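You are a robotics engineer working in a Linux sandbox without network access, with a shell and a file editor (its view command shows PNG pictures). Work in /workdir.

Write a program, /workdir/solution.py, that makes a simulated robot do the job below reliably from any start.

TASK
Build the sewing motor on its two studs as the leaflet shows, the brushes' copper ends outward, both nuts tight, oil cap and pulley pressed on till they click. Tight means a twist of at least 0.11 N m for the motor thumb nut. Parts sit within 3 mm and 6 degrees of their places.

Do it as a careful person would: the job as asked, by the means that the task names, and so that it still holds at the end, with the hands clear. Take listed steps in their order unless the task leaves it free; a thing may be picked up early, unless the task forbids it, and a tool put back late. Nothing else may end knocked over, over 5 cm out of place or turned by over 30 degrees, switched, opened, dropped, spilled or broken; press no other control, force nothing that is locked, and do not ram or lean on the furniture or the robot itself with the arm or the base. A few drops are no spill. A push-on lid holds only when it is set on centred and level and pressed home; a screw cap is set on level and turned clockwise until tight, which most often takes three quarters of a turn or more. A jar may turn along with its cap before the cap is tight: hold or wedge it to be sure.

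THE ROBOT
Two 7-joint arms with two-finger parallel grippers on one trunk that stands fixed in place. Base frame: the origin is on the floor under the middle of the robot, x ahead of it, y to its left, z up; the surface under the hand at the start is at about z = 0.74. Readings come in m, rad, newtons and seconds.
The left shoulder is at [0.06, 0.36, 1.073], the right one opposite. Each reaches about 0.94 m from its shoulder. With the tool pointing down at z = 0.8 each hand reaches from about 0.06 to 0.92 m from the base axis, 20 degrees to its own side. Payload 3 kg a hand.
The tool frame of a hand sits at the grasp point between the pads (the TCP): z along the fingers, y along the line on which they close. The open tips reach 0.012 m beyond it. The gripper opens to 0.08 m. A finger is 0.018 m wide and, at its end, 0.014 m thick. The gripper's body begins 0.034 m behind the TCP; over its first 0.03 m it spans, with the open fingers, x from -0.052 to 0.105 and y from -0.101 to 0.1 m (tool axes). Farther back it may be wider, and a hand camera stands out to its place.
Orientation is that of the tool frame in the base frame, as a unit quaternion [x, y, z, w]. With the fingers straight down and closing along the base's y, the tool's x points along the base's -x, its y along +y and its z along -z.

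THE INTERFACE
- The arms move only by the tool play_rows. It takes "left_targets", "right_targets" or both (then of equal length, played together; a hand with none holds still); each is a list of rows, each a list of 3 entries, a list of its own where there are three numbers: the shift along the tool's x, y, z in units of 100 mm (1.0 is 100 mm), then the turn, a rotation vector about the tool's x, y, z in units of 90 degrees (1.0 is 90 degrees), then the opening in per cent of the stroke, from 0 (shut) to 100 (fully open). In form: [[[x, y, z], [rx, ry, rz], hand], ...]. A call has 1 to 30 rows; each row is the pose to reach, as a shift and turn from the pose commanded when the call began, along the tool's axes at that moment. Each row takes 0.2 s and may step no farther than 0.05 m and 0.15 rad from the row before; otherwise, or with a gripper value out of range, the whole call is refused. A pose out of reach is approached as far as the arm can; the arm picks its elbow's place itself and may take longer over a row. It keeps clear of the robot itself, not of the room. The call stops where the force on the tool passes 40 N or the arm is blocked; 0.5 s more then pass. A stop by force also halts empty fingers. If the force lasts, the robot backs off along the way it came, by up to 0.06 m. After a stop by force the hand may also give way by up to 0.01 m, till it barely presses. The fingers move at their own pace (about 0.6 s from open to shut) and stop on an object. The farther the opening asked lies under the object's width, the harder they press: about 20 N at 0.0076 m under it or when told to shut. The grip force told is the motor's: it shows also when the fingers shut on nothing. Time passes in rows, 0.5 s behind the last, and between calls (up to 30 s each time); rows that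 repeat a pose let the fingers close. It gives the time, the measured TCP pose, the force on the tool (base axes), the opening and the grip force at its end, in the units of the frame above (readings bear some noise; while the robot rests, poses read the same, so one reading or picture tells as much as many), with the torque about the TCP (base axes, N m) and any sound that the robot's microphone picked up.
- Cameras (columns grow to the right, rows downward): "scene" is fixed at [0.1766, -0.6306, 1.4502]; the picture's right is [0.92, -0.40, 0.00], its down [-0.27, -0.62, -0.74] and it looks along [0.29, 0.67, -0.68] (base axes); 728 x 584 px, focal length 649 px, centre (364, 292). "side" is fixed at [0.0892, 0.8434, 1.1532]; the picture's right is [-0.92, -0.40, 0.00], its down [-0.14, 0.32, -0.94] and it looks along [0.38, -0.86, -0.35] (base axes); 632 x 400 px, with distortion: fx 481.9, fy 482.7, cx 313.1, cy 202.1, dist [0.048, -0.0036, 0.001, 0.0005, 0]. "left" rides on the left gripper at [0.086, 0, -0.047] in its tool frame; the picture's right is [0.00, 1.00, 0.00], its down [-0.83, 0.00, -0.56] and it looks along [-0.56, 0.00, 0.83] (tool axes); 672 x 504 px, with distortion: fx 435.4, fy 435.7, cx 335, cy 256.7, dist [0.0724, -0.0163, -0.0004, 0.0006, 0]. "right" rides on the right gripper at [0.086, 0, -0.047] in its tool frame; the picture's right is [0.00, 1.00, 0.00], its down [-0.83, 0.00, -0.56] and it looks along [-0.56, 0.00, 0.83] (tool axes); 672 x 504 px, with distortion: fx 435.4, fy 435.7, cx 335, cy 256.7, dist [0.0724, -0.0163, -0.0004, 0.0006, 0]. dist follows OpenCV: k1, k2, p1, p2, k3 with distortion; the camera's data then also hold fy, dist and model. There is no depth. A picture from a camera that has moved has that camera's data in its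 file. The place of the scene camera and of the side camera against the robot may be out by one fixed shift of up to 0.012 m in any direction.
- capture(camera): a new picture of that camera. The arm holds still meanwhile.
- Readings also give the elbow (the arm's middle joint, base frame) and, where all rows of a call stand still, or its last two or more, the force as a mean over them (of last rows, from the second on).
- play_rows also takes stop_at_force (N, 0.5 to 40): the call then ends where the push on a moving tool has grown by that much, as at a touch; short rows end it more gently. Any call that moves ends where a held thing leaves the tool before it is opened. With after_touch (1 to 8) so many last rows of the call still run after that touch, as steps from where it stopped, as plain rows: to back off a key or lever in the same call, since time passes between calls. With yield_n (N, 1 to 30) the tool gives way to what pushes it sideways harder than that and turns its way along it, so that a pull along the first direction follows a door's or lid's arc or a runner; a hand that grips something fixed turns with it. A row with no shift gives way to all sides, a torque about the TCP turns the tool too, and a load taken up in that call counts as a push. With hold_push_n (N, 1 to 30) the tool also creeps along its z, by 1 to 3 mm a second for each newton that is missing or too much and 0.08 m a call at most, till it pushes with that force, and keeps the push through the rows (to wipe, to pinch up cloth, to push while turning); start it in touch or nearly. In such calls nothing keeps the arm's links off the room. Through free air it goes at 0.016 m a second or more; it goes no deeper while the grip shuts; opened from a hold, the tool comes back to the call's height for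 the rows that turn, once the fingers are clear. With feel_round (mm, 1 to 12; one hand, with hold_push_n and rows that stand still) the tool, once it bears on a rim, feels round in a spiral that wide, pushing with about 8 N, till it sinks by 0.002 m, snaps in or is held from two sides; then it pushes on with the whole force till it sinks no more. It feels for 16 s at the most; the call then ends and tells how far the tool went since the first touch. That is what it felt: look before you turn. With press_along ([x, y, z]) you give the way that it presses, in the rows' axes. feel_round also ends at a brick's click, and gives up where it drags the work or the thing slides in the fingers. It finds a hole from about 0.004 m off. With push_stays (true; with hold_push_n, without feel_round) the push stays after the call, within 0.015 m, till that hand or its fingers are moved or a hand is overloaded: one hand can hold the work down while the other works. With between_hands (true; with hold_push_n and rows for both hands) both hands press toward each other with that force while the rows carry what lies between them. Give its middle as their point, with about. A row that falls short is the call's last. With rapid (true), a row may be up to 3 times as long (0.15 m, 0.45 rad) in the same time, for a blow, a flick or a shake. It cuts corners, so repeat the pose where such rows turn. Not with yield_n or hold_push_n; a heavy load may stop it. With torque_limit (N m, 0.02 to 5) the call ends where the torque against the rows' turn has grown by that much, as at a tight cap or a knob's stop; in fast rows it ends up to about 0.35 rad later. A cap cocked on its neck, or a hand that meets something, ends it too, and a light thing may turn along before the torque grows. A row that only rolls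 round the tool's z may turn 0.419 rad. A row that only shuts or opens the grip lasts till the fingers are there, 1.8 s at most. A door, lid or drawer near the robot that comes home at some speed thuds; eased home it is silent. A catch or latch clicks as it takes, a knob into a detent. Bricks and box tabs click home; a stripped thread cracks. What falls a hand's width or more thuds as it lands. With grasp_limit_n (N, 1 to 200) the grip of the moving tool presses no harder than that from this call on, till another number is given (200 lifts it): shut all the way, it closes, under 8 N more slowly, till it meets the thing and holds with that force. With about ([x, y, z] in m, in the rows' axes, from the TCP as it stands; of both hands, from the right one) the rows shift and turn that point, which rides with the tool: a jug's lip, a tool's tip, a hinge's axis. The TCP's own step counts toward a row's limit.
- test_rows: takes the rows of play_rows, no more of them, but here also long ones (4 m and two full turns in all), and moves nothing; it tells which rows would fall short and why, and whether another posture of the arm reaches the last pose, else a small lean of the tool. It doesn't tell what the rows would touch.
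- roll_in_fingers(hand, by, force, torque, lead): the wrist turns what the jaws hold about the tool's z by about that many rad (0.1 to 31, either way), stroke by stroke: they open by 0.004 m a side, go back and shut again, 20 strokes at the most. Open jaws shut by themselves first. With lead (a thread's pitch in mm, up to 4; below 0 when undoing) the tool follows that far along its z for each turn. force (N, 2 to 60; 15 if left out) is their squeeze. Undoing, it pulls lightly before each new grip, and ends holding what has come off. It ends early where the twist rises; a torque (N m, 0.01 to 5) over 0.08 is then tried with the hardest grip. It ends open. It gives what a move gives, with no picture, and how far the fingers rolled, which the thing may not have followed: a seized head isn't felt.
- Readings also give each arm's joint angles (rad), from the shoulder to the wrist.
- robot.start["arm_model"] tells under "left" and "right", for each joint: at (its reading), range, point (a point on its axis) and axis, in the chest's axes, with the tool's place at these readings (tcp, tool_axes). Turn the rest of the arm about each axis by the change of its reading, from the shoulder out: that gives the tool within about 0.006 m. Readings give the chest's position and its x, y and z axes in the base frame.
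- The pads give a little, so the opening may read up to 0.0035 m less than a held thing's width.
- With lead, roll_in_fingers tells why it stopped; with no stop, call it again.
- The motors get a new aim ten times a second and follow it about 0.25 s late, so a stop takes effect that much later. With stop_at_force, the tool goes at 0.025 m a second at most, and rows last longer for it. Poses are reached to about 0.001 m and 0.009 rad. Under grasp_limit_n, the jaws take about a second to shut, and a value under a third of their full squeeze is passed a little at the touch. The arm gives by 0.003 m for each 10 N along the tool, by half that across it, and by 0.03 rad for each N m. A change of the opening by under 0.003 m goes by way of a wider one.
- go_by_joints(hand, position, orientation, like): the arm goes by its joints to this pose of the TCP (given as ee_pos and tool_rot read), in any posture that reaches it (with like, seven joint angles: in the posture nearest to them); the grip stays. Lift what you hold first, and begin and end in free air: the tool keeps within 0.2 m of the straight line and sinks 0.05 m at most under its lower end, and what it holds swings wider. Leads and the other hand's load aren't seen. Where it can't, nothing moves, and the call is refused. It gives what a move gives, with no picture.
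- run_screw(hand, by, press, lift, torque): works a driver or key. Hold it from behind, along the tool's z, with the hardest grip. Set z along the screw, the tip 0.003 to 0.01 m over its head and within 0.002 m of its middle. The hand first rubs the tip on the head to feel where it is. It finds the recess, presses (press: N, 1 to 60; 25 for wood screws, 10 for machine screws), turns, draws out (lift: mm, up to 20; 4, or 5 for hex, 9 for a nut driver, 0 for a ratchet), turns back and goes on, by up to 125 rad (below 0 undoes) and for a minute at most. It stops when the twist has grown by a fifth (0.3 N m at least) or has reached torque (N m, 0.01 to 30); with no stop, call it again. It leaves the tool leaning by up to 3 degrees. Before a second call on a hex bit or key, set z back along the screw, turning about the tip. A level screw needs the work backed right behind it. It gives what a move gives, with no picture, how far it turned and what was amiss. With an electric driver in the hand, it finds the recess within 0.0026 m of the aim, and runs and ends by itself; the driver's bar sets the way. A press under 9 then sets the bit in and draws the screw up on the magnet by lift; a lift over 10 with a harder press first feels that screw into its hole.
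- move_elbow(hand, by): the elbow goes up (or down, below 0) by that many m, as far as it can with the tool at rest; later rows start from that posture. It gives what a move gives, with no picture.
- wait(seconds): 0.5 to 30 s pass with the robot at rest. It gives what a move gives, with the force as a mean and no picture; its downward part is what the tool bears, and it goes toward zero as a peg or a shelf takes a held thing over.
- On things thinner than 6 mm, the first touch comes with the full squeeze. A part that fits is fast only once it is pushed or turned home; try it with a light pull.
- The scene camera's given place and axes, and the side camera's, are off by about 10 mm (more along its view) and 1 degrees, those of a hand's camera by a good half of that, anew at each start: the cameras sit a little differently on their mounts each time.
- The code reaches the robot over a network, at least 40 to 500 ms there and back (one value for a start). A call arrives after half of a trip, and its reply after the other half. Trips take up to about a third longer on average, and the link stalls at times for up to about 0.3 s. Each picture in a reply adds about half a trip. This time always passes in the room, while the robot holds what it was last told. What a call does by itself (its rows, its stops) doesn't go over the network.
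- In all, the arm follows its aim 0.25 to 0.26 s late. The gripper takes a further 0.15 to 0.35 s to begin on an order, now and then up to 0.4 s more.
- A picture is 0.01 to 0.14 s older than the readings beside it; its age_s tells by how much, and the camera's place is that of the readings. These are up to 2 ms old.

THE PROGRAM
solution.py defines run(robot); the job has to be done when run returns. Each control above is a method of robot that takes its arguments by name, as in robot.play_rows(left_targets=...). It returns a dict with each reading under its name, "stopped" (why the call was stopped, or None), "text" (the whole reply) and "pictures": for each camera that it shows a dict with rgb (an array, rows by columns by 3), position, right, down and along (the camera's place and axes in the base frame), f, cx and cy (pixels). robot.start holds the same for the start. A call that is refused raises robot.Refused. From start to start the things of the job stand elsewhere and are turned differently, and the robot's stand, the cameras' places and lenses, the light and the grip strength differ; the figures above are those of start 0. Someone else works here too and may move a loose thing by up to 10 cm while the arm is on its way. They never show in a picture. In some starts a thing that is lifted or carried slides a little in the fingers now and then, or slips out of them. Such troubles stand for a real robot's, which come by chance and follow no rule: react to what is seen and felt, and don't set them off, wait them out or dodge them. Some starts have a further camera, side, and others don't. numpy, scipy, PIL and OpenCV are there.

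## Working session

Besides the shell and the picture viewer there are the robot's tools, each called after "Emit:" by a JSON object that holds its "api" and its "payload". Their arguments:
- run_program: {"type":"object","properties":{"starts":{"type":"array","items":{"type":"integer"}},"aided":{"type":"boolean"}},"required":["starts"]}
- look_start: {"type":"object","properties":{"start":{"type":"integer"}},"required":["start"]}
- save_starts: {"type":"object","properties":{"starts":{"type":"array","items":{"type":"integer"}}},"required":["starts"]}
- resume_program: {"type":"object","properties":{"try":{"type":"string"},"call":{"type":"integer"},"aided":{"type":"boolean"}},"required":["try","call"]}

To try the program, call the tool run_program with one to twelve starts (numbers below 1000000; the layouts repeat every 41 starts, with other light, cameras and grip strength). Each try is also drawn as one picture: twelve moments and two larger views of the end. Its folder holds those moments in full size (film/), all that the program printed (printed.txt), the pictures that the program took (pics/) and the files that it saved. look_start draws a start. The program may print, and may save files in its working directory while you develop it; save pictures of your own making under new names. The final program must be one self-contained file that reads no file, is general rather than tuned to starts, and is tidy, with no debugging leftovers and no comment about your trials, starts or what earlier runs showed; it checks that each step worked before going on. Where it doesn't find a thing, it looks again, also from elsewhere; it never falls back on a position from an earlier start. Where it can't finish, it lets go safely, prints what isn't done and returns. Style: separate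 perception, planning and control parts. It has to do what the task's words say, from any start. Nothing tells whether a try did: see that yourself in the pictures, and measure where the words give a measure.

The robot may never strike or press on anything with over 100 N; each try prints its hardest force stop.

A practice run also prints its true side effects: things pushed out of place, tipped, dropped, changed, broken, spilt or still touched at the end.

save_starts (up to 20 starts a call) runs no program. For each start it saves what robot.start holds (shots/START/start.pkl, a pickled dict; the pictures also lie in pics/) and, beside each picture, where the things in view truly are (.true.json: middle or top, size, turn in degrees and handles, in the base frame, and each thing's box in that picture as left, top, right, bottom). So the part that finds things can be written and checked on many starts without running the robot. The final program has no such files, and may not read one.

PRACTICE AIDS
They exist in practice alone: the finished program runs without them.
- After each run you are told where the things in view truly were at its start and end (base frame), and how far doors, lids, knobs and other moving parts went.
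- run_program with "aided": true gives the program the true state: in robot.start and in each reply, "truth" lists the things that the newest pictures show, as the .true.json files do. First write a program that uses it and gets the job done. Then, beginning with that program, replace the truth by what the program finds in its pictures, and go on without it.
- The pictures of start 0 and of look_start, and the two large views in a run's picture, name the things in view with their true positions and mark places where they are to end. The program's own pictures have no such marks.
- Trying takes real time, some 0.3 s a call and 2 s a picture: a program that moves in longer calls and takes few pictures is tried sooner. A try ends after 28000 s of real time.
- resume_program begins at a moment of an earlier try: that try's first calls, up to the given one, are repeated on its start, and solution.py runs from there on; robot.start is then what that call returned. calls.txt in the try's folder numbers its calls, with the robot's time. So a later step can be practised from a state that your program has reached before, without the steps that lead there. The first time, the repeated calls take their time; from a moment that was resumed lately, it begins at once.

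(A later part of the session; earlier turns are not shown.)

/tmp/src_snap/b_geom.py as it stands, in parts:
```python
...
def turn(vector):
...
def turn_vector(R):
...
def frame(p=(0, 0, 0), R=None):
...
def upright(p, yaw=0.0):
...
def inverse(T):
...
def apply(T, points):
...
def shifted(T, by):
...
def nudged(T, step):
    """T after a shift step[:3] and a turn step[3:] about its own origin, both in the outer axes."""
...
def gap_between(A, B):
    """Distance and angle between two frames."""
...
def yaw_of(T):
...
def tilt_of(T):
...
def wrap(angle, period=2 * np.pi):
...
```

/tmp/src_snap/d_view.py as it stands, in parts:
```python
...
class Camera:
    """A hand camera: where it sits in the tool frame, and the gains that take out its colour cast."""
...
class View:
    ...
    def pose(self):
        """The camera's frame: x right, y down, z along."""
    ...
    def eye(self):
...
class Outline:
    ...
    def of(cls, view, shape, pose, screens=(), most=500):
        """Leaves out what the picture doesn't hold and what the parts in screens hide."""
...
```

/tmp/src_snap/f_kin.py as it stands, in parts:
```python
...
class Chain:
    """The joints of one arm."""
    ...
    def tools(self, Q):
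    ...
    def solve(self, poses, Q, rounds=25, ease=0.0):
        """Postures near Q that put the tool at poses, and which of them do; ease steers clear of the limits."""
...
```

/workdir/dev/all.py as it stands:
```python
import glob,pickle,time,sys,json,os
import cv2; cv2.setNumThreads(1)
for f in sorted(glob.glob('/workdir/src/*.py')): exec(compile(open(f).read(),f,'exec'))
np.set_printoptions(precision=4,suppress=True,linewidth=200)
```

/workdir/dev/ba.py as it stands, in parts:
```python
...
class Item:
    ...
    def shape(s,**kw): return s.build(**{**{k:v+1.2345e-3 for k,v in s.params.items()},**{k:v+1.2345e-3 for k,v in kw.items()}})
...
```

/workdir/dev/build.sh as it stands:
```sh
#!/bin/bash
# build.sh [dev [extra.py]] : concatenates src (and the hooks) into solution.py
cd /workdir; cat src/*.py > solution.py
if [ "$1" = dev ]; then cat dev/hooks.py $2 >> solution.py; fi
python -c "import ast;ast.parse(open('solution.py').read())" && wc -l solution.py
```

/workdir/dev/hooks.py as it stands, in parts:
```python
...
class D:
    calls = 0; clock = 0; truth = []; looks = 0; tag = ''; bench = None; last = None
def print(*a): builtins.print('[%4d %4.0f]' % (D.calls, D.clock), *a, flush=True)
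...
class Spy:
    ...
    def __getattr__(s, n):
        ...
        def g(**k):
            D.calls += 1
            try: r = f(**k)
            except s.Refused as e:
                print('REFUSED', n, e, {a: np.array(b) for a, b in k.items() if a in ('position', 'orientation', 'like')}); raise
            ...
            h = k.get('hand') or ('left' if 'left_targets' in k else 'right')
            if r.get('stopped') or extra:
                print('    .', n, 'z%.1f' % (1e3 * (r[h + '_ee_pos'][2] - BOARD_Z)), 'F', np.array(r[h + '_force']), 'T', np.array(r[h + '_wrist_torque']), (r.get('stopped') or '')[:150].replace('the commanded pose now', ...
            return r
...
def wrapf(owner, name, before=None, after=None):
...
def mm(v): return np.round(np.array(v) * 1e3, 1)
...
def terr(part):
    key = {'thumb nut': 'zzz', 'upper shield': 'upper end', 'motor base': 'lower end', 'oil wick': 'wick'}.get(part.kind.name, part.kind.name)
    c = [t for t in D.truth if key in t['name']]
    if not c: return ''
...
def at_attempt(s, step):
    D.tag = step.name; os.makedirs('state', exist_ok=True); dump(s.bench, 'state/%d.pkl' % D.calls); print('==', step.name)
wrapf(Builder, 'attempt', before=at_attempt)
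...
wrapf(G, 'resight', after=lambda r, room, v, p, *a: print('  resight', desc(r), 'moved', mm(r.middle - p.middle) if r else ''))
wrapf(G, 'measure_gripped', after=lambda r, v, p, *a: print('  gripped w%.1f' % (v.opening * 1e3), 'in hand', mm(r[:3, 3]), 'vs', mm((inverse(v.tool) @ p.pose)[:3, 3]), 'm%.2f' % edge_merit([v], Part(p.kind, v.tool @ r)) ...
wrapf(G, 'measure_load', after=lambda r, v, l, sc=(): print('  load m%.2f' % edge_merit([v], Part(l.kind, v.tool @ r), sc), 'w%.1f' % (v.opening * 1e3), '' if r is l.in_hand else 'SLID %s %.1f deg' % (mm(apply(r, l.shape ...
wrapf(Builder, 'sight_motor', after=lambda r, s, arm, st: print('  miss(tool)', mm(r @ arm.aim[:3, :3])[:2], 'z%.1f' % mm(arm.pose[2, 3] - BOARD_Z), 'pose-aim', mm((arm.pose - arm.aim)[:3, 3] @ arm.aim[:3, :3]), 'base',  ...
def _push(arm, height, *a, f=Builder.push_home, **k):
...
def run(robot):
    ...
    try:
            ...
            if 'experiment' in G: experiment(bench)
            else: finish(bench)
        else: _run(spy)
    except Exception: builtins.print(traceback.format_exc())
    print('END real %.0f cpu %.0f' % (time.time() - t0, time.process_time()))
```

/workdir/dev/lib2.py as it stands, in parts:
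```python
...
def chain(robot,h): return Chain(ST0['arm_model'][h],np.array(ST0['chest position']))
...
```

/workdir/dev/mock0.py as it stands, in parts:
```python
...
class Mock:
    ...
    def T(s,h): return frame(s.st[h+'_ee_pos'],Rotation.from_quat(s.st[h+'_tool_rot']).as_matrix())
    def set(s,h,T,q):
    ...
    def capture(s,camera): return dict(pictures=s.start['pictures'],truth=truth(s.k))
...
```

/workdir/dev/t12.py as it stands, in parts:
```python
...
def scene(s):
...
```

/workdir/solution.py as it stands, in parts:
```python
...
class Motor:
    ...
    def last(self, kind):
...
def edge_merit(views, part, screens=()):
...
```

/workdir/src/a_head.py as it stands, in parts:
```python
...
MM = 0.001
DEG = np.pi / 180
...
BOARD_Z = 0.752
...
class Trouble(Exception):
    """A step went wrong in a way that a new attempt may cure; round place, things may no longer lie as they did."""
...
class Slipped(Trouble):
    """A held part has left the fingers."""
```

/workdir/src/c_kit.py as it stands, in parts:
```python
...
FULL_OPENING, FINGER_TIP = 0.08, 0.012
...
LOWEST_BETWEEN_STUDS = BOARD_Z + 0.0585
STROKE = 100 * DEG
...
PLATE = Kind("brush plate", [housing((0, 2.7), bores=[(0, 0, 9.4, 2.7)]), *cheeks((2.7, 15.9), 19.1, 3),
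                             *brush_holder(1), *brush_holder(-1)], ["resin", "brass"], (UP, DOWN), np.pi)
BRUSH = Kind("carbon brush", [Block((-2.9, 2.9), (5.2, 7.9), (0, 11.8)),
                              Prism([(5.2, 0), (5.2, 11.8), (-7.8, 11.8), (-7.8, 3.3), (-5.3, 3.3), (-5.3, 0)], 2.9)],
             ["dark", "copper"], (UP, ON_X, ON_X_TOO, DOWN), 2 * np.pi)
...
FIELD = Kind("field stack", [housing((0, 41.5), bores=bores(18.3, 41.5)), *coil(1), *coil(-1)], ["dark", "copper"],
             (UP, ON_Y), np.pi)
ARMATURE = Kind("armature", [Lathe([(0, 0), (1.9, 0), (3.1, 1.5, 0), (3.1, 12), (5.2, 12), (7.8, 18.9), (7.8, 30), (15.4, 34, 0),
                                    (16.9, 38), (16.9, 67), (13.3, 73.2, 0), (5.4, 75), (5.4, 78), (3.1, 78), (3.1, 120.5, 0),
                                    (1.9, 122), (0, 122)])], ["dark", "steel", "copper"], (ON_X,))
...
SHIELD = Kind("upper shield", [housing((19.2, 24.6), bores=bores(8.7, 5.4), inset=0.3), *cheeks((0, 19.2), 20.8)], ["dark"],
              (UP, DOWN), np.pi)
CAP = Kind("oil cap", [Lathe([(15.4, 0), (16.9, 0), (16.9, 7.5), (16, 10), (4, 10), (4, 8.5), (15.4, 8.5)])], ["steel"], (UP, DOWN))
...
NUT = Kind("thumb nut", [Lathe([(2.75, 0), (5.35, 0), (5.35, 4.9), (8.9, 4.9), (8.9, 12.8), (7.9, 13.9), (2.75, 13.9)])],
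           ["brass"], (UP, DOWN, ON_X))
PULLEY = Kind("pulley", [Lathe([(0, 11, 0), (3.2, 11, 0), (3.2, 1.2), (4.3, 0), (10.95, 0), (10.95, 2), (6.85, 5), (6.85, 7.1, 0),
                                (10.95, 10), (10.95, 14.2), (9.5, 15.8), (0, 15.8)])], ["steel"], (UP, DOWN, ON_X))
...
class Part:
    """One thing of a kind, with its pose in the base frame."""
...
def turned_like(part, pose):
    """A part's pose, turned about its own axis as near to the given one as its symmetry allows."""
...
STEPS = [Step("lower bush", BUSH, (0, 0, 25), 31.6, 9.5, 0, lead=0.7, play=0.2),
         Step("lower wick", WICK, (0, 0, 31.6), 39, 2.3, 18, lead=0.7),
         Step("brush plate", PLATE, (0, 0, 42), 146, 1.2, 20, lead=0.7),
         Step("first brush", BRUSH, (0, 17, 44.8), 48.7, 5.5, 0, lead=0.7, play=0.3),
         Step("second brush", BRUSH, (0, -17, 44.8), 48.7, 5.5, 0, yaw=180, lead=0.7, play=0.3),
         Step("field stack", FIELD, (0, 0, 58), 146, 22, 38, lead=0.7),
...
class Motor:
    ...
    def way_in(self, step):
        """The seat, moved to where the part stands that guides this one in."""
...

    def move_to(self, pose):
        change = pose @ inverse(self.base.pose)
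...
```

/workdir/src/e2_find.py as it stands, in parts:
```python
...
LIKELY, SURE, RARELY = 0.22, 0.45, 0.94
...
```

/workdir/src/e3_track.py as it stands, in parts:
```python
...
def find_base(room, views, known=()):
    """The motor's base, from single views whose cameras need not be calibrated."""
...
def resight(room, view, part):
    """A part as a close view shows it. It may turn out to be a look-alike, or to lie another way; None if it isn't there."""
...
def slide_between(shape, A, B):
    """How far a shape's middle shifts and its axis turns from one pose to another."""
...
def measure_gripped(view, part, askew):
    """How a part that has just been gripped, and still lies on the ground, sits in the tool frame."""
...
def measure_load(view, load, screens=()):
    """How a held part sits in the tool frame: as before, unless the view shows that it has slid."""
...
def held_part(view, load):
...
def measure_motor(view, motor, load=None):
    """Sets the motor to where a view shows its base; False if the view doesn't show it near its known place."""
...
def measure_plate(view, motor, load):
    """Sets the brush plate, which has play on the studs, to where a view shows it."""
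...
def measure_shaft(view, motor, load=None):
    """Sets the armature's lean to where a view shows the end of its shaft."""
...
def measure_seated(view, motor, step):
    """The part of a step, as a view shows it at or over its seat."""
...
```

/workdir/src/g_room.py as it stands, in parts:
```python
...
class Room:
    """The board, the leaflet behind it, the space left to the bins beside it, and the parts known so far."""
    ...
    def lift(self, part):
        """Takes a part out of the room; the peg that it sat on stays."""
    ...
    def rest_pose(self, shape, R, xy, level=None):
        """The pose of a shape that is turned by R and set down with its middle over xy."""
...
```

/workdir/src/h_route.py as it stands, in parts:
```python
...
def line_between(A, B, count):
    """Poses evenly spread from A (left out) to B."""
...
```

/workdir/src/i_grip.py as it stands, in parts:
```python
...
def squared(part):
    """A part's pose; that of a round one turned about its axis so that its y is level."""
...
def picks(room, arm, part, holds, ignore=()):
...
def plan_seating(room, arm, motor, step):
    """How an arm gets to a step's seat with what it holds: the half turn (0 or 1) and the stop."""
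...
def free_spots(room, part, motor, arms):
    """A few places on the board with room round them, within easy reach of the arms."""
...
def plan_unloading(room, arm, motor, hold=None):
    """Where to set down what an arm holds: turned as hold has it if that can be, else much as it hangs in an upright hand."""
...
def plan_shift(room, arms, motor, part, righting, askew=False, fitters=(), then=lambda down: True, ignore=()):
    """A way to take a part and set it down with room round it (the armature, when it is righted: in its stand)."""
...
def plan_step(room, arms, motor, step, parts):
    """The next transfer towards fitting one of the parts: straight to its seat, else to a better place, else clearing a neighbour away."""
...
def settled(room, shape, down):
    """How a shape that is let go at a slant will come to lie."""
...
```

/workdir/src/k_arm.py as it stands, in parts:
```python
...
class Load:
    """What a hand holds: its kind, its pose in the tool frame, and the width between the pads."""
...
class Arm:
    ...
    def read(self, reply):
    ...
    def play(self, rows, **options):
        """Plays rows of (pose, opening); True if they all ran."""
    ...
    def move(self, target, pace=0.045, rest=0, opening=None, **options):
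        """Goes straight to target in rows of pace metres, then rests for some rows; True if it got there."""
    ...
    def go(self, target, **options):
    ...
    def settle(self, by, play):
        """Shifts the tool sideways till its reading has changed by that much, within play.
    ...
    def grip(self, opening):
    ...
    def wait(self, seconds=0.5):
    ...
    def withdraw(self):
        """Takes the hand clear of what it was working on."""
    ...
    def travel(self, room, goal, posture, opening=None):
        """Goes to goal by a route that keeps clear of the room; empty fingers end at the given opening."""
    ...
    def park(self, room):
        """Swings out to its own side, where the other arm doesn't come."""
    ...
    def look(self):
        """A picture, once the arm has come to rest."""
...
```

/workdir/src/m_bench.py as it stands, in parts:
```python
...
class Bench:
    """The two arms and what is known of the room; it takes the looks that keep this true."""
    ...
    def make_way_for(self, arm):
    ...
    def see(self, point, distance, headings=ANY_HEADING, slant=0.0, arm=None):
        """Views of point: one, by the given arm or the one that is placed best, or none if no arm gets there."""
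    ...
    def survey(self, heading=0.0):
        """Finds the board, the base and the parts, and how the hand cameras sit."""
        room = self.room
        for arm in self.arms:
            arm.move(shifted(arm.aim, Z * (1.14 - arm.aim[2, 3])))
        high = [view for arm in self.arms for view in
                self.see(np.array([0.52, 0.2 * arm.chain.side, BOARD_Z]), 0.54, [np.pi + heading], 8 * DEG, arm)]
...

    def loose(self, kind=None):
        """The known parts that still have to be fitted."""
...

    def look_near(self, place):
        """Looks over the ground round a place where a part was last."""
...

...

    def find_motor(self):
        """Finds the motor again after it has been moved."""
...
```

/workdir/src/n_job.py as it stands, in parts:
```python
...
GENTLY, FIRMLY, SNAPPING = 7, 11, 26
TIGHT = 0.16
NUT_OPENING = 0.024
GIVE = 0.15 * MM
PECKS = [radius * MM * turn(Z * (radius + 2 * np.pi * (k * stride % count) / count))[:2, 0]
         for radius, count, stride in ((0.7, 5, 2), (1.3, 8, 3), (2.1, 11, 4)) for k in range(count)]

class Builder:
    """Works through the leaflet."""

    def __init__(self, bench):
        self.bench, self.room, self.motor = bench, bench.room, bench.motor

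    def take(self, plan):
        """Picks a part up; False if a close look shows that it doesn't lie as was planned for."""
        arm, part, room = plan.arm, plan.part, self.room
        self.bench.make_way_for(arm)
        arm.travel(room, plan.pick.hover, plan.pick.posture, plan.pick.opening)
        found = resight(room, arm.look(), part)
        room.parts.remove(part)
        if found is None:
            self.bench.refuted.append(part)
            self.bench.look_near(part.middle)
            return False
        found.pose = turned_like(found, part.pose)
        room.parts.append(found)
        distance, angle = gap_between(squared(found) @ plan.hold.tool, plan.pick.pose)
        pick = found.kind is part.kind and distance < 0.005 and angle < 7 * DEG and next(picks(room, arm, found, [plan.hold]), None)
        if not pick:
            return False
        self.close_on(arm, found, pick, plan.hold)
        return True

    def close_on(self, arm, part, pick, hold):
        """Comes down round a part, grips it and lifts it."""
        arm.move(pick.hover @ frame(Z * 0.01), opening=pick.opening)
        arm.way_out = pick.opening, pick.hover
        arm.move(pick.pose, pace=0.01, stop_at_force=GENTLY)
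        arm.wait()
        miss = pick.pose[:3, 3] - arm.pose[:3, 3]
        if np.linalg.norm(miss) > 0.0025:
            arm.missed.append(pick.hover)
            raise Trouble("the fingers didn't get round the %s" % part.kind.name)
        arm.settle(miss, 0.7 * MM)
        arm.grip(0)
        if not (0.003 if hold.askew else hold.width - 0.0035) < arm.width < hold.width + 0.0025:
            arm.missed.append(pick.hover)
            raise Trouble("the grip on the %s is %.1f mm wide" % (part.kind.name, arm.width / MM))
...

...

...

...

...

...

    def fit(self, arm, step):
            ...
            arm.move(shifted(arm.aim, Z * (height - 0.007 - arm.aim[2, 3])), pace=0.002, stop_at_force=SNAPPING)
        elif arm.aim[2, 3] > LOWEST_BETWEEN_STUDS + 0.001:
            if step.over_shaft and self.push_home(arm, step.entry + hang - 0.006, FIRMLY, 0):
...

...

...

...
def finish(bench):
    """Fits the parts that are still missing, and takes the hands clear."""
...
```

```bash
cd /workdir; python - <<'E'
def sub(f,a,b,n=1):
    s=open(f).read(); assert s.count(a)>=1,(f,a); open(f,'w').write(s.replace(a,b) if n==0 else s.replace(a,b,n))
f='src/m_bench.py'
sub(f,'''        room = self.room
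        for arm in self.arms:
            arm.move(shifted(arm.aim, Z * (1.14 - arm.aim[2, 3])))
''','''        room = self.room = Room()
        for arm in self.arms:
            arm.camera = Camera(arm.side)
            arm.move(shifted(arm.aim, Z * (1.14 - arm.aim[2, 3])))
''')
sub(f,'''    def look_near(self, place):''','''    def refute(self, part):
        """Forgets a part that a close look didn't bear out (on a peg: three such looks), and looks round its place."""
        self.refuted.append(part)
        if not part.on_peg or self.refuted.count(part) > 2:
            self.room.parts.remove(part)
            self.look_near(part.middle)

    def look_near(self, place):''')
s=open(f).read()
s=s[:s.index('    def find_motor(self):')]+'''    def find_motor(self, arm):
        """Makes sure where the motor stands, looking from farther off."""
        motor = self.motor
        for distance, bearing in ((0.26, 60), (0.36, 150), (0.36, 100)):
            headings = yaw_of(motor.base.pose) + np.array([bearing, bearing + 180]) * DEG
            for view in self.see(motor.base.middle, distance, headings, 25 * DEG, arm):
                if measure_motor(view, motor, arm.load):
                    return
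                known, base = motor.base.pose, find_base(self.room, [view], self.loose() + held_part(view, arm.load))
                if base:
                    motor.move_to(upright([*base.pose[:2, 3], BOARD_Z], yaw_of(turned_like(base, known))))
                    if measure_motor(view, motor, arm.load):
                        return
                    motor.move_to(known)
        raise Trouble("the motor isn't in sight")

    def inspect(self, arm, step, view=None):
        """A step's part as it sits on the motor: as the given view shows it, or from the sides if that leaves a doubt."""
        seat, found = self.motor.seat(step), []
        sides = (side for bearing in (90, -90) for side in
                 self.see(apply(seat, step.kind.shape.middle), 0.17, [yaw_of(seat) + bearing * DEG], 35 * DEG, arm))
        for view in itertools.chain(filter(None, [view]), sides):
            measure_motor(view, self.motor)
            found.append(measure_seated(view, self.motor, step))
            if found[-1].merit > 0.3 and self.motor.is_home(found[-1], step):
                return found[-1]
        return max(found, key=lambda part: part.merit, default=Part(step.kind, seat))
'''
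open(f,'w').write(s)
sub('src/c_kit.py','''    def move_to(self, pose):''','''    def is_home(self, part, step):
        return part.pose[2, 3] - self.seat(step)[2, 3] < 2.5 * MM and tilt_of(part.pose) < 8 * DEG

    def move_to(self, pose):''')

f='src/n_job.py'
s=open(f).read()
head=s[:s.index('class Builder')]
head=head.replace('TIGHT = 0.16\n','SEATED, TIGHT, TIGHTER = 0.08, 0.115, 0.14\n')
body='''class Builder:
    """Works through the leaflet; faults lists what it couldn't make sure of."""

    def __init__(self, bench):
        self.bench, self.room, self.motor = bench, bench.room, bench.motor
        self.faults = []

    def take(self, plan):
        """Picks a part up; False if a close look shows that it doesn't lie as was planned for."""
        arm, part, room = plan.arm, plan.part, self.room
        self.bench.make_way_for(arm)
        arm.travel(room, plan.pick.hover, plan.pick.posture, plan.pick.opening)
        found = resight(room, arm.look(), part)
        if found is None:
            arm.missed.append(plan.pick.hover)
            self.bench.refute(part)
            return False
        found.pose = turned_like(found, part.pose)
        room.parts[room.parts.index(part)] = found
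        distance, angle = gap_between(squared(found) @ plan.hold.tool, plan.pick.pose)
        pick = found.kind is part.kind and distance < 0.005 and angle < 7 * DEG and next(picks(room, arm, found, [plan.hold]), None)
        if not pick:
            return False
        self.close_on(arm, found, pick, plan.hold)
        return True

    def close_on(self, arm, part, pick, hold):
        """Comes down round a part, grips it and lifts it."""
        arm.move(pick.hover @ frame(Z * 0.01), opening=pick.opening)
        arm.way_out = pick.opening, pick.hover
        arm.move(pick.pose, pace=0.01, stop_at_force=GENTLY)
        arm.wait()
        miss = pick.pose[:3, 3] - arm.pose[:3, 3]
        if np.linalg.norm(miss) > 0.0025:
            arm.missed.append(pick.hover)
            raise Trouble("the fingers didn't get round the %s" % part.kind.name, part.middle)
        arm.settle(miss, 0.7 * MM)
        arm.grip(0)
        if not (0.003 if hold.askew else hold.width - 0.0035) < arm.width < hold.width + 0.0025:
            arm.missed.append(pick.hover)
            raise Trouble("the grip on the %s is %.1f mm wide" % (part.kind.name, arm.width / MM), part.middle)
        self.room.lift(part)
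        arm.load = Load(part.kind, inverse(arm.pose) @ part.pose, arm.width)
        arm.load.in_hand = measure_gripped(arm.look(), part, hold.askew)
        arm.way_out = pick.opening, shifted(arm.aim, Z * 0.04)
        arm.withdraw()

    def check_hold(self, arm, view, most):
        """Measures the load anew; False if it has slid in the fingers by more than most, or turned."""
        load = arm.load
        before, load.in_hand = load.in_hand, measure_load(view, load, self.motor.parts)
        distance, angle = slide_between(load.shape, before, load.in_hand)
        return distance < most and angle < 3 * DEG and abs(arm.width - load.width) < 0.0025

    def set_down(self, arm, hold=None, put=None, down=None):
        """Sets the load down as planned; without a plan, on a free spot and much as it hangs."""
        load, room = arm.load, self.room
        for _ in range(3):
            put, down = (put, down) if put else plan_unloading(room, arm, self.motor, hold)
            arm.travel(room, put.hover, put.posture)
            opening, load.width = put.opening, arm.width
            if self.check_hold(arm, arm.look(), 0.002):
                break
            put = None
        in_stand = load.kind is ARMATURE and tilt_of(down) < 50 * DEG
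        mark = np.zeros(3) if in_stand else load.shape.middle
        goal = shifted(arm.aim, apply(down, mark) - apply(arm.pose @ load.in_hand, mark))
        arm.way_out = opening, shifted(goal, Z * 0.04)
        arm.go(shifted(goal, Z * 0.02))
        if not in_stand:
            arm.move(shifted(goal, Z * -0.0015), pace=0.005, stop_at_force=3)
        elif not self.push_home(arm, goal[2, 3], GENTLY, near=0.004):
            raise Trouble("the armature didn't go into its stand")
        arm.grip(opening)
        room.parts.append(Part(load.kind, settled(room, load.shape, down), on_peg=in_stand))
        arm.withdraw()

    @staticmethod
    def push_home(arm, height, force, deeper=0.0015, near=0.002):
        """Lowers the load till the tool is near height; True if it gets there. Where it is blocked, it pecks round about."""
        centre, least, pecks = arm.aim[:2, 3], np.inf, iter(PECKS)
        for _ in range(len(PECKS) + 12):
            arm.move(shifted(arm.aim, Z * (height - deeper - arm.aim[2, 3])), pace=0.005, stop_at_force=force)
            short = arm.pose[2, 3] - height
            if short < near:
                return True
            if short < least - 0.001:
                centre, least, pecks = arm.aim[:2, 3] + GIVE * arm.force[:2], short, iter(PECKS)
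            offset = next(pecks, None)
            if offset is None:
                break
            above = shifted(arm.aim, Z * (arm.pose[2, 3] + 0.002 - arm.aim[2, 3]))
            arm.play([(above, arm.opening), (frame([*(centre + offset), above[2, 3]], above[:3, :3]), arm.opening)])
        return False

    def sight_motor(self, arm, step):
        """Looks at the load and the motor together: the shift that brings the load over its way in, and whether the base was clear to see."""
        view = arm.look()
        if not self.check_hold(arm, view, 3.5 * step.play):
            raise Trouble("the %s has slid in the fingers" % step.name)
        seen = measure_motor(view, self.motor, arm.load)
        if step.kind is BRUSH:
            measure_plate(view, self.motor, arm.load)
        if step.over_shaft and (view.tool @ arm.load.in_hand)[2, 3] > step.entry + 0.015:
            measure_shaft(view, self.motor, arm.load)
        return (self.motor.way_in(step)[:3, 3] - (view.tool @ arm.load.in_hand)[:3, 3]) * [1, 1, 0], seen

    def line_up(self, arm, step):
        """Brings the load to just over its way in; gives the opening that will free it."""
        for made_sure in (False, True):
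            half, seat = plan_seating(self.room, arm, self.motor, step)
            arm.travel(self.room, seat.hover, seat.posture)
            miss, seen = self.sight_motor(arm, step)
            if made_sure or (seen and np.linalg.norm(miss) < 0.015):
                break
            self.bench.find_motor(arm)
        heading = wrap(yaw_of(self.motor.way_in(step)) + half * np.pi - yaw_of(arm.aim))
        over = nudged(arm.aim, np.r_[miss, Z * heading])
        arm.go(over)
        arm.way_out = seat.opening, over
        height = max(step.entry + 0.003 + arm.load.in_hand[2, 3], LOWEST_BETWEEN_STUDS)
        arm.go(shifted(over, Z * (height - over[2, 3])), stop_at_force=GENTLY)
        for share in (1, 0.6) if step.play < 0.4 * MM else (1,):
            arm.settle(share * self.sight_motor(arm, step)[0], step.play)
        return seat.opening

    def insert(self, arm, step):
        """Brings the load home from just over its way in; True if the hand has felt it arrive, False if it has to drop the rest."""
        hang = arm.load.in_hand[2, 3]
        height = self.motor.seat(step)[2, 3] + hang
        if step.kind in SNAP_ON:
            arrived = self.push_home(arm, height + 0.003, FIRMLY, 0)
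            if arrived:
                arm.move(shifted(arm.aim, Z * (height - 0.007 - arm.aim[2, 3])), pace=0.002, stop_at_force=SNAPPING)
        elif step.kind is NUT:
            arrived = self.push_home(arm, height + 0.0045, 5)
            if arrived:
                self.screw_down(arm, step, height)
        elif height > LOWEST_BETWEEN_STUDS - 0.001:
            if step.over_shaft and self.push_home(arm, step.entry + hang - 0.006, FIRMLY, 0):
                arm.move(shifted(arm.aim, (self.motor.seat(step) - self.motor.way_in(step))[:3, 3]), stop_at_force=GENTLY)
            arrived = self.push_home(arm, max(height, LOWEST_BETWEEN_STUDS + 0.0015), FIRMLY)
        else:
            return False
        if not arrived:
            raise Trouble("the %s didn't go in" % step.name)
        return True

    def screw_down(self, arm, step, height):
        """Runs the nut down stroke by stroke till it is seated, and twists it tight."""
        middle = frame([*((arm.pose @ arm.load.in_hand) + arm.aim - arm.pose)[:2, 3], height], arm.aim[:3, :3])
        start = middle @ upright((0, 0, 0), -STROKE / 2)
        arm.load = None

        def stopped_by(twist, angle=STROKE, pace=10 * DEG):
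            """Grips the nut anew and turns it, by pace a row; True if it resists with that twist."""
            back = line_between(arm.aim, start, 5)
            arm.play([(arm.aim, NUT_OPENING)] + [(pose, NUT_OPENING) for pose in back] + [(start, NUT_OPENING), (start, 0)])
            if not 0.012 < arm.width < 0.021:
                raise Slipped("the fingers lost the %s" % step.name, middle[:3, 3])
            turned = line_between(arm.aim, start @ upright(Z * 0.0008, angle), round(angle / pace))
            return not arm.play([(pose, 0) for pose in turned], torque_limit=twist)

        seated = any(stopped_by(SEATED) and stopped_by(SEATED, 40 * DEG, 4 * DEG) for _ in range(40))
        tight = seated and (sum(stopped_by(TIGHTER, 40 * DEG, 2 * DEG) for _ in range(3)) > 1 or stopped_by(TIGHT, 40 * DEG, 2 * DEG))
        if not tight:
            self.faults.append("the %s doesn't resist with the twist that makes it tight" % step.name)
        arm.grip(NUT_OPENING)
        arm.move(middle)

    def press_down(self, arm, step):
        """Presses on a part of the motor with the fingertips."""
        planned, seat = self.motor.seat(step), plan_seating(self.room, arm, self.motor, step)[1]
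        arm.travel(self.room, seat.hover, seat.posture, step.straddle)
        measure_motor(arm.look(), self.motor)
        over = shifted(arm.aim, (self.motor.way_in(step) - planned)[:3, 3] * [1, 1, 0])
        arm.go(over)
        arm.way_out = step.straddle, over
        height = max(planned[2, 3] + FINGER_TIP, LOWEST_BETWEEN_STUDS)
        arm.move(shifted(over, Z * (height - over[2, 3])), pace=0.005, stop_at_force=SNAPPING if step.kind in SNAP_ON else FIRMLY)
        arm.withdraw()

    def fit(self, arm, step):
        """Puts the load on the motor, and makes sure that it sits in its place."""
        view, felt, arm.heard = None, False, ""
        try:
            opening = self.line_up(arm, step)
            felt = self.insert(arm, step)
            arm.grip(0.021 if step.kind is BRUSH else min(opening, arm.width + 0.009))
            arm.way_out = arm.opening, arm.way_out[1]
            arm.move(shifted(arm.aim, Z * min(0.045, arm.way_out[1][2, 3] - arm.aim[2, 3])), pace=0.015)
            view = arm.look()
        except Slipped as slip:
            print("%s: %s" % (step.name, slip))
        arm.withdraw()
        for pressed in range(3):
            part = self.bench.inspect(arm, step, view)
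            if part.merit < (0.12 if felt else LIKELY):
                raise Trouble("the %s isn't in its place" % step.name, self.motor.base.middle)
            home = self.motor.is_home(part, step) and (step.kind not in SNAP_ON or "snap" in arm.heard)
            if home or pressed == 2:
                break
            self.press_down(arm, step)
            view = None
        if not home:
            self.faults.append("the %s doesn't seem to be home" % step.name)
        self.motor.parts.append(part)
        self.room.parts.append(part)

    def transfer(self, plan, step=None):
        """Carries out a plan; True if that has fitted the step's part."""
        if self.take(plan):
            if not plan.put:
                self.fit(plan.arm, step)
                return True
            self.set_down(plan.arm, plan.hold, plan.put, plan.down)
        return False

    def uncover(self, kind):
        """Moves a large part elsewhere (the armature: into its stand), and looks where it lay."""
        for part in self.bench.loose(kind):
            plan = None if part.on_peg else plan_shift(self.room, self.bench.arms, self.motor, part, kind is ARMATURE)
            if plan:
                self.transfer(plan)
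                self.bench.look_near(part.middle)

    def searches(self):
        """Ways to find a missing part, in the order in which to try them."""
        looks = [functools.partial(self.bench.look_everywhere, turn_number) for turn_number in range(4)]
        moves = [functools.partial(self.uncover, kind) for kind in (ARMATURE, SHIELD, PLATE, FIELD)]
        return iter([looks[0], moves[0], *looks[1:3], *moves[1:], looks[3]])

    def recover(self, trouble):
        """Frees the hands after a trouble, and looks at what it may have changed."""
        for arm in self.bench.arms:
            arm.withdraw()
            if arm.load:
                self.set_down(arm)
        if trouble.place is not None:
            self.bench.look_near(trouble.place)

    def complete(self, step):
        """Tries till a step is done; False if it can't be."""
        trouble, searches = None, self.searches()
        for _ in range(24):
            try:
                if trouble:
                    self.recover(trouble)
                    trouble = None
                if self.bench.loose(step.kind):
                    if self.attempt(step):
                        return True
                elif search := next(searches, None):
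                    search()
                else:
                    print("%s: it isn't to be found" % step.name)
                    break
            except Trouble as error:
                print("%s: %s" % (step.name, error))
                trouble = error
        return False

    def attempt(self, step):
        return self.transfer(plan_step(self.room, self.bench.arms, self.motor, step, self.bench.loose(step.kind)), step)

    def clear_away(self):
        """Sets down what the hands still hold, and takes them clear of the work."""
        for arm in sorted(self.bench.arms, key=lambda arm: arm.parked):
            for _ in range(3):
                try:
                    arm.withdraw()
                    if arm.load:
                        self.set_down(arm)
                    arm.park(self.room)
                except Trouble as trouble:
                    print(trouble)


def build(bench):
    """Fits the parts that are still missing, and tells what is left undone."""
    builder = Builder(bench)
    try:
        for step in STEPS[len(bench.motor.parts) - 1:]:
            if not builder.complete(step):
                break
    finally:
        builder.clear_away()
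        undone = builder.faults + ["the %s isn't fitted" % step.name for step in STEPS[len(bench.motor.parts) - 1:]]
        print("Not done: " + "; ".join(undone) if undone else "The motor is built.")


def run(robot):
    bench = Bench(robot)
    for heading in (0, 90, 45):
        try:
            bench.survey(heading * DEG)
        except Trouble as trouble:
            print(trouble)
        else:
            return build(bench)
    print("Not done: nothing is fitted, since the board and the motor's base weren't found.")
'''
head=head.replace('NUT_OPENING = 0.024\n','NUT_OPENING = 0.024\nSNAP_ON = (CAP, PULLEY)\n')
open(f,'w').write(head+body)
E
cat /tmp/a.txt /tmp/b.txt | wc -l
```

```text
40
```

```bash
cat /tmp/bash_jobs.1000/e8f5da17a2ae/stdout /tmp/bash_jobs.1000/e8f5da17a2ae/stderr
```

```text
41 32s 12 
42 25s 12 nut 0.53 r1,
43 25s 12 **bush 0.59 r0 tilt0 (bearing bush d0 t180), 
44 40s 12 stack 0.35, 
45 17s 12 pulley 0.65 r1, nut 0.50 r1,
46 34s 12 nut 0.50 r1, 
47 26s 12 nut 0.53 r1, 
48 20s 12 nut 0.62 r1, 
49 53s 12 
50 21s 12 
51 32s 12 
52 42s 12 
53 25s 12 
54 22s 12 
55 25s 12 **brush 0.49 r3 tilt180 (carbon brush d0 t0), 
56 30s 12 
57 38s 12 
58 20s 12 pulley 0.44 r2
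59 28s 11 
60 38s 12 pulley 0.43 r2
61 31s 11 
62 33s 12 
63 27s 12 **brush 0.49 r3 tilt180 (carbon brush d0 t0),
64 20s 12 
65 25s 12 
66 33s 12 brush 0.31
67 25s 12 
68 25s 12 
69 38s 12 
70 44s 12 
71 28s 12 
72 22s 12 
73 16s 12 nut 0.61 r1, 
74 24s 12 
75 17s 12 
76 22s 12 
77 24s 12 brush 0.39
78 40s 12 
79 32s 12 
80 20s 12 

real	10m4.844s
user	19m5.921s
sys	0m2.284s
```

```bash
cd /workdir; python - <<'E'
def sub(f,a,b,n=1):
    s=open(f).read(); assert s.count(a)>=1,(f,a); open(f,'w').write(s.replace(a,b) if n==0 else s.replace(a,b,n))
sub('src/n_job.py','elif height > LOWEST_BETWEEN_STUDS - 0.001:','elif arm.aim[2, 3] > LOWEST_BETWEEN_STUDS + 0.001:')
f='dev/hooks.py'
sub(f,"""mm(r @ arm.aim[:3, :3])[:2], 'z%.1f'""","""mm(r[0] @ arm.aim[:3, :3])[:2], 'z%.1f'""")
sub(f,"""'m%.2f' % s.motor.base.merit, 'F', arm.force))""","""'m%.2f' % D.base_merit, '' if r[1] else 'UNSEEN', 'F', arm.force))
def _base_merit(r, v, m, load=None): D.base_merit = edge_merit([v], m.base, [p for p in m.parts[1:] if p.shape.radius > 0.016] + held_part(v, load))
wrapf(G, 'measure_motor', after=_base_merit)
for n in ('find_motor', 'look_near', 'look_everywhere', 'refute'): wrapf(Bench, n, before=lambda *a, n=n: print('  >', n))
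for n in ('press_down', 'uncover', 'set_down'): wrapf(Builder, n, before=lambda *a, n=n: print('  >', n))
def guarded(owner, name):
    f = getattr(owner, name)
    def g(*a, **k):
        try: return f(*a, **k)
        except Trouble: raise
        except Exception:
            builtins.print('BUG', traceback.format_exc(), flush=True); raise Trouble('bug')
    setattr(owner, name, g)
for n in ('attempt', 'recover', 'uncover'): guarded(Builder, n)
guarded(Bench, 'look_everywhere')""")
sub(f,"else: finish(bench)","else: build(bench)")
sub(f,"""            D.calls += 1
""","""            D.calls += 1
            if time.time() - D.t0 > D.limit: print('REAL TIME OUT'); raise SystemExit
""")
sub(f,"bench = None; last = None","bench = None; last = None; t0 = time.time(); limit = 6000")
sub(f,"""            if r.get('stopped') or extra:
""","""            if 'torque_limit' in k:
                if r.get('stopped') or k['torque_limit'] > 0.08 or len(k[h + '_targets']) != 10:
                    print('    ~ limit %.3f rows %d' % (k['torque_limit'], len(k[h + '_targets'])), (r.get('stopped') or 'ran')[:18], 'w%.1f' % (1e3 * r[h + '_width']), 'g%.1f' % r[h + '_grasp_force'], 'T', np.array(r[h + '_wrist_torque']), 'F', np.array(r[h + '_force']), *extra, [(mm(t['centre'])[2], t.get('yaw')) for t in D.truth if 'nut' in t['name'] and np.linalg.norm(np.array(t['centre']) - r[h + '_ee_pos']) < 0.03])
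            elif r.get('stopped') or extra:
""")
sub(f,"print('==', step.name)","print('==', step.name, 'real %.0f' % (time.time() - D.t0))")
sub(f,"""'m%.2f' % edge_merit([v], Part(p.kind, v.tool @ r))))""","""'m%.2f' % edge_merit([v], Part(p.kind, v.tool @ r)), 'grip', D.last[v.camera.side + '_grasp_force'], terr(Part(p.kind, v.tool @ r))))""")
sub(f,"""slide_between(l.shape, r, l.in_hand)[1] / DEG)))""","""slide_between(l.shape, r, l.in_hand)[1] / DEG), terr(Part(l.kind, v.tool @ r))))""")
sub(f,"except Exception: builtins.print(traceback.format_exc())\n    print('END","except (Exception, SystemExit): builtins.print(traceback.format_exc())\n    print('END")
sub(f,"'thumb nut': 'zzz'","'thumb nut': 'nut'")
E
cat > dev/x3.py <<'E'
def more_twist(r, self, arm, step, height):
    middle = arm.aim; start = middle @ upright((0, 0, 0), -STROKE / 2)
    if not any('nut' in t['name'] and np.linalg.norm(np.array(t['centre']) - middle[:3, 3]) < 0.03 for t in D.truth): return
    for twist, pace in ((0.15, 5), (0.15, 10), (0.18, 10), (0.22, 10), (0.3, 20), (0.5, 20)):
        back = line_between(arm.aim, start, 5)
        arm.play([(arm.aim, NUT_OPENING)] + [(pose, NUT_OPENING) for pose in back] + [(start, NUT_OPENING), (start, 0)])
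        angle = min(100, pace * 8) * DEG
        arm.play([(pose, 0) for pose in line_between(arm.aim, start @ upright(Z * 0.0008, angle), round(angle / pace / DEG))], torque_limit=twist)
    arm.grip(NUT_OPENING); arm.move(middle)
def all_cameras(self, arm, step, height):
    for c in list(arm.robot.start['pictures']): arm.robot.capture(camera=c)
    print('  truth has', [t['name'] for t in D.truth])
wrapf(Builder, 'screw_down', before=all_cameras, after=more_twist)
E
bash dev/build.sh dev dev/x3.py; python -m pyflakes solution.py 2>&1 | head; python - <<'E'
import pickle,glob
s=pickle.load(open('/workdir/shots/0/start.pkl','rb')); print(list(s), list(s['pictures']))
import json; print(json.load(open(glob.glob('/workdir/shots/0/pics/*scene.true.json')[0]))[:1] if glob.glob('/workdir/shots/0/pics/*scene.true.json') else glob.glob('/workdir/shots/0/*/*'))
E
```

```text
2618 solution.py
python3.13: No module named pyflakes
['stopped', 'text', 'clock', 'left_ee_pos', 'left_tool_rot', 'left_force', 'left_wrist_torque', 'left_width', 'left_grasp_force', 'left_joint angles', 'left_elbow', 'right_ee_pos', 'right_tool_rot', 'right_force', 'right_wrist_torque', 'right_width', 'right_grasp_force', 'right_joint angles', 'right_elbow', 'chest position', 'chest axes', 'pictures', 'arm_model'] ['scene', 'right', 'left', 'side']Traceback (most recent call last):
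  File "<stdin>", line 3, in <module>
KeyError: slice(None, 1, None)
```

```bash
cd /workdir; cat > dev/names.py <<'E'
# undefined and unused names in solution.py
import ast,builtins,sys,collections
src=open(sys.argv[1] if len(sys.argv)>1 else '/workdir/solution.py').read(); T=ast.parse(src)
bound=set(dir(builtins)); used=collections.Counter(); attrs=collections.Counter()
for n in ast.walk(T):
    if isinstance(n,ast.Name): (used.update([n.id]) if isinstance(n.ctx,ast.Load) else bound.add(n.id))
    elif isinstance(n,(ast.FunctionDef,ast.ClassDef)): bound.add(n.name)
    elif isinstance(n,ast.arg): bound.add(n.arg)
    elif isinstance(n,ast.alias): bound.add((n.asname or n.name).split('.')[0])
    elif isinstance(n,ast.ExceptHandler) and n.name: bound.add(n.name)
    elif isinstance(n,ast.Attribute) and isinstance(n.ctx,ast.Load): attrs[n.attr]+=1
print('undefined',[u for u in used if u not in bound])
print('unused',[b for b in bound-set(dir(builtins)) if b not in used and b not in attrs and not b.startswith('_')])
print('attrs set, never read',{n.attr for n in ast.walk(T) if isinstance(n,ast.Attribute) and isinstance(n.ctx,ast.Store) and n.attr not in attrs})
top={n.name for n in T.body if isinstance(n,(ast.FunctionDef,ast.ClassDef))}|{t.id for n in T.body if isinstance(n,ast.Assign) for x in n.targets for t in ast.walk(x) if isinstance(t,ast.Name)}|{(a.asname or a.name) for n in T.body if isinstance(n,(ast.Import,ast.ImportFrom)) for a in n.names}|set(dir(builtins))
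for c in ast.walk(T):
    if isinstance(c,(ast.Module,ast.ClassDef)):
        for f in c.body:
            if isinstance(f,ast.FunctionDef):
                loc={n.id for n in ast.walk(f) if isinstance(n,ast.Name) and not isinstance(n.ctx,ast.Load)}|{n.arg for n in ast.walk(f) if isinstance(n,ast.arg)}|{n.name for n in ast.walk(f) if isinstance(n,(ast.FunctionDef,ast.ExceptHandler))}
                ld={n.id for n in ast.walk(f) if isinstance(n,ast.Name) and isinstance(n.ctx,ast.Load)}
                if ld-loc-top: print(f.name,'undefined',ld-loc-top)
                if loc-ld-{f.name,'self','cls','_',None}: print(f.name,'unused',loc-ld-{f.name,'self','cls','_',None})
E
cat src/*.py > /tmp/final.py; python dev/names.py /tmp/final.py; cat dev/mock0.py | head -60
```

```text
undefined []
unused ['run']
attrs set, never read {'torque'}
plan_shift unused {'down'}
edges unused {'eye'}
import pickle,numpy as np,sys,time
exec(open('/workdir/dev/all.py').read())
sys.path.insert(0,'/workdir/dev'); from stats import truth
class Mock:
    class Refused(Exception): pass
    def __init__(s,k):
        s.start=pickle.load(open(f'/workdir/shots/{k}/start.pkl','rb')); s.st=dict(s.start); s.k=k; s.n=0
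        s.C={h:Chain(s.start['arm_model'][h],np.array(s.start['chest position'])) for h in ('left','right')}
    def T(s,h): return frame(s.st[h+'_ee_pos'],Rotation.from_quat(s.st[h+'_tool_rot']).as_matrix())
    def set(s,h,T,q):
        Q,ok=s.C[h].solve(T[None],np.array([q]),ease=0.2)
        if not ok[0]: T=s.C[h].tools(Q)[0]; print('short')
        s.st[h+'_ee_pos']=T[:3,3]; s.st[h+'_tool_rot']=Rotation.from_matrix(T[:3,:3]).as_quat(); s.st[h+'_joint angles']=Q[0]
    def play_rows(s,**kw):
        h='left' if 'left_targets' in kw else 'right'; r=kw[h+'_targets'][-1]; s.n+=1
        s.set(h,s.T(h)@frame(np.array(r[0])*0.1,turn(np.array(r[1])*np.pi/2)),s.st[h+'_joint angles']); return s.st
    def go_by_joints(s,hand,position,orientation,like): s.n+=1; s.set(hand,frame(position,Rotation.from_quat(orientation).as_matrix()),like); return s.st
    def wait(s,seconds): return s.st
    def capture(s,camera): return dict(pictures=s.start['pictures'],truth=truth(s.k))
if __name__=='__main__':
    import os; g={}; exec(open('/workdir/solution.py').read(),g); os.chdir('/tmp')
    for k in map(int,sys.argv[1:]):
        m=Mock(k); g['run'](m); print(k,m.n)
```

```bash
cd /workdir; cat > dev/mock1.py <<'E'
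# control-flow test: perfect arms, stubbed perception, random troubles
exec(open('/workdir/dev/t12.py').read().split("if __name__")[0])
import random,traceback
P=float(os.environ.get('P',0.06))
def luck(p=1): return random.random()<P*p
class Mock:
    class Refused(Exception): pass
    def __init__(s):
        s.start=pickle.load(open('/workdir/shots/0/start.pkl','rb')); s.st=dict(s.start); s.n=0; s.want=0.02; s.strokes=0
        s.C={h:Chain(s.start['arm_model'][h],np.array(s.start['chest position'])) for h in ('left','right')}
    def T(s,h): return frame(s.st[h+'_ee_pos'],Rotation.from_quat(s.st[h+'_tool_rot']).as_matrix())
    def set(s,h,T,q):
        Q,ok=s.C[h].solve(T[None],np.array([q]),ease=0.2)
        if not ok[0]: T=s.C[h].tools(Q)[0]
        s.st[h+'_ee_pos']=T[:3,3]; s.st[h+'_tool_rot']=Rotation.from_matrix(T[:3,:3]).as_quat(); s.st[h+'_joint angles']=Q[0]
    def play_rows(s,**kw):
        h='left' if 'left_targets' in kw else 'right'; rows=kw[h+'_targets']; r=rows[-1]; s.n+=1; s.st['stopped']=None; s.st['text']=''
        assert 1<=len(rows)<=30; prev=np.eye(4)
        for x in rows:
            T=frame(np.array(x[0])*0.1,turn(np.array(x[1])*np.pi/2)); d,a=gap_between(prev,T); v=turn_vector(prev[:3,:3].T@T[:3,:3])
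            assert d<=0.05 and a<=(0.419 if np.hypot(*v[:2])<0.02 and d<0.002 else 0.15),(d,a,v); prev=T
        if kw.get('stop_at_force',0)>4 and luck(): s.st['stopped']='force'; r=rows[len(rows)//2]
        if kw.get('stop_at_force',0)>20 and not luck(3): s.st['text']='heard: snap'
        if 'torque_limit' in kw:
            s.strokes+=1
            if s.strokes>4 and not luck(2): s.st['stopped']='torque'; r=rows[0]
        s.set(h,s.T(h)@frame(np.array(r[0])*0.1,turn(np.array(r[1])*np.pi/2)),s.st[h+'_joint angles'])
        w=r[2]*0.0008
        s.st[h+'_width']=w if w>0 else (s.want if s.st[h+'_width']>0 else 0)
        return s.st
    def go_by_joints(s,hand,position,orientation,like):
        s.n+=1; s.st['stopped']=None; s.set(hand,frame(position,Rotation.from_quat(orientation).as_matrix()),like)
        if luck(0.3) and any(a.load for a in bench.arms if a.side==hand):
            s.st[hand+'_width']=0; a=[a for a in bench.arms if a.load][0]; lost.append(a.load.kind)
        return s.st
    def wait(s,seconds): return s.st
    def capture(s,camera): return dict(pictures=s.start['pictures'])
class V:
    def __init__(s,pic,cam,tcp,w): s.tool=[a for a in bench.arms if a.camera is cam][0].pose
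View=V
def resight(room,view,part):
    if luck(0.5): lost.append(part.kind); return None
    p=Part(part.kind,part.pose,part.on_peg); p.merit=0.6; return p
def measure_gripped(view,part,askew): return inverse(view.tool)@part.pose
def measure_load(view,load,screens=()): return frame(Z*0.003,turn(Y*0.1))@load.in_hand if luck(0.5) else load.in_hand
def measure_motor(view,motor,load=None): return not luck()
def measure_plate(*a): pass
def measure_shaft(*a): pass
def find_base(room,views,known=()): return bench.motor.base
def measure_seated(view,motor,step):
    p=Part(step.kind,shifted(motor.seat(step),Z*0.004*luck(5))); p.merit=0.1 if luck(3) else 0.5; return p
def refresh(self,views):
    for kind in set(s.kind for s in STEPS):
        if sum(s.kind is kind for s in STEPS[len(self.motor.parts)-1:])>len(self.loose(kind)) and not luck(6):
            p=Part(kind,np.eye(4)); sp=free_spots(self.room,p,self.motor,self.arms)
            p.pose=self.room.rest_pose(kind.shape,turn(Z*random.random()*6)@random.choice(kind.rests),random.choice(sp)); self.room.parts.append(p); print('   refound',kind.name,round(tilt_of(p.pose)/DEG))
Bench.refresh=refresh
_c=Builder.close_on
def close_on(s,arm,part,pick,hold): rb.want=hold.width-0.0005; rb.strokes=0; return _c(s,arm,part,pick,hold)
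Builder.close_on=close_on
for s in map(int,sys.argv[1:]):
    random.seed(s); lost=[]; rb=Mock(); bench=Bench(rb); bench.room,bench.motor,_=scene(s); t=time.time()
    for a in bench.arms: a.move(shifted(a.aim,Z*(1.14-a.aim[2,3])))
    print('====',s)
    try: build(bench)
    except Exception: traceback.print_exc()
    print(s,'calls',rb.n,'%.0fs'%(time.time()-t),flush=True)
E
export OMP_NUM_THREADS=1 OPENBLAS_NUM_THREADS=1; (timeout 500 python dev/mock1.py 41 45 61 > /tmp/a.txt 2>&1 & timeout 500 python dev/mock1.py 72 44 59 > /tmp/b.txt 2>&1; wait); cat /tmp/a.txt /tmp/b.txt | cut -c1-250 | uniq -c
```

```text
      1 ==== 72
      1 lower wick: the right arm didn't get there (force)
      1 brush plate: the fingers didn't get round the brush plate
      1 field stack: the fingers didn't get round the field stack
      1 field stack: the field stack has slid in the fingers
      1 Not done: the pulley doesn't seem to be home
      1 72 calls 471 40s
      1 ==== 44
      1 lower bush: the lower bush has slid in the fingers
      1 armature: the fingers didn't get round the armature
      1    refound armature 90
      1 thrust washer: the thrust washer isn't in its place
      1    refound thrust washer 0
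      1 thrust washer: the thrust washer slipped out
      1 upper bush: the bearing bush slipped out
      1 upper wick: the left arm didn't get there (force)
      2 first sleeve: the first sleeve has slid in the fingers
      1 first nut: the thumb nut slipped out
      1 pulley: the right arm didn't get there (force)
      1 The motor is built.
      1 44 calls 513 40s
      1 ==== 59
      1 lower bush: the fingers didn't get round the bearing bush
      1    refound pulley 0
      1    refound carbon brush 90
      1 second brush: the right arm didn't get there (force)
      1 second brush: the fingers didn't get round the carbon brush
      1 upper shield: the upper shield has slid in the fingers
      1 upper shield: the upper shield slipped out
      1 upper wick: the left arm didn't get there (force)
      1 upper wick: the upper wick has slid in the fingers
      1 second sleeve: the stud sleeve slipped out
      1 first nut: the left arm didn't get there (force)
      1 The motor is built.
      1 59 calls 474 28s
```

```bash
cd /workdir; export OMP_NUM_THREADS=1 OPENBLAS_NUM_THREADS=1; cat > /tmp/fh.py <<'E'
import faulthandler; faulthandler.dump_traceback_later(100,exit=True)
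exec(open('/workdir/dev/mock1.py').read())
E
(python -u /tmp/fh.py 41 > /tmp/a.txt 2>&1 & python -u /tmp/fh.py 45 61 > /tmp/b.txt 2>&1; wait); cat /tmp/a.txt /tmp/b.txt | cut -c1-250 | uniq -c
```

```text
      1 ==== 41
      1    refound brush plate 180
      4 brush plate: no way to take the brush plate
      1 Timeout (0:01:40)!
      1 Thread 0x00007f5b4e4f9780 (most recent call first):
      1   File "/workdir/src/g_room.py", line 21 in box_gap
      1   File "/workdir/src/g_room.py", line 104 in parts_gap
      1   File "/workdir/src/i_grip.py", line 87 in stops
      1   File "/workdir/src/i_grip.py", line 253 in plan_put
      1   File "/workdir/src/i_grip.py", line 277 in plan_shift
      1   File "/workdir/src/i_grip.py", line 298 in <genexpr>
      1   File "/workdir/src/i_grip.py", line 314 in first
      1   File "/workdir/src/i_grip.py", line 298 in shift
      1   File "/workdir/src/i_grip.py", line 314 in first
      1   File "/workdir/src/i_grip.py", line 307 in plan_step
      1   File "/workdir/src/n_job.py", line 279 in attempt
      1   File "/workdir/src/n_job.py", line 266 in complete
      1   File "/workdir/src/n_job.py", line 299 in build
      1   File "<string>", line 65 in <module>
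      1   File "/tmp/fh.py", line 2 in <module>
      1 ==== 45
      1 lower bush: the lower bush has slid in the fingers
      1 lower bush: the fingers didn't get round the bearing bush
      1 brush plate: the right arm didn't get there (force)
      1 second brush: the fingers didn't get round the carbon brush
      1 upper wick: the upper wick has slid in the fingers
      1    refound thumb nut 90
      1 The motor is built.
      1 45 calls 521 30s
      1 ==== 61
      1    refound carbon brush 90
      1 upper wick: the upper wick has slid in the fingers
      1 pulley: the fingers didn't get round the pulley
      1    refound pulley 90
      1 The motor is built.
      1 61 calls 443 23s
```

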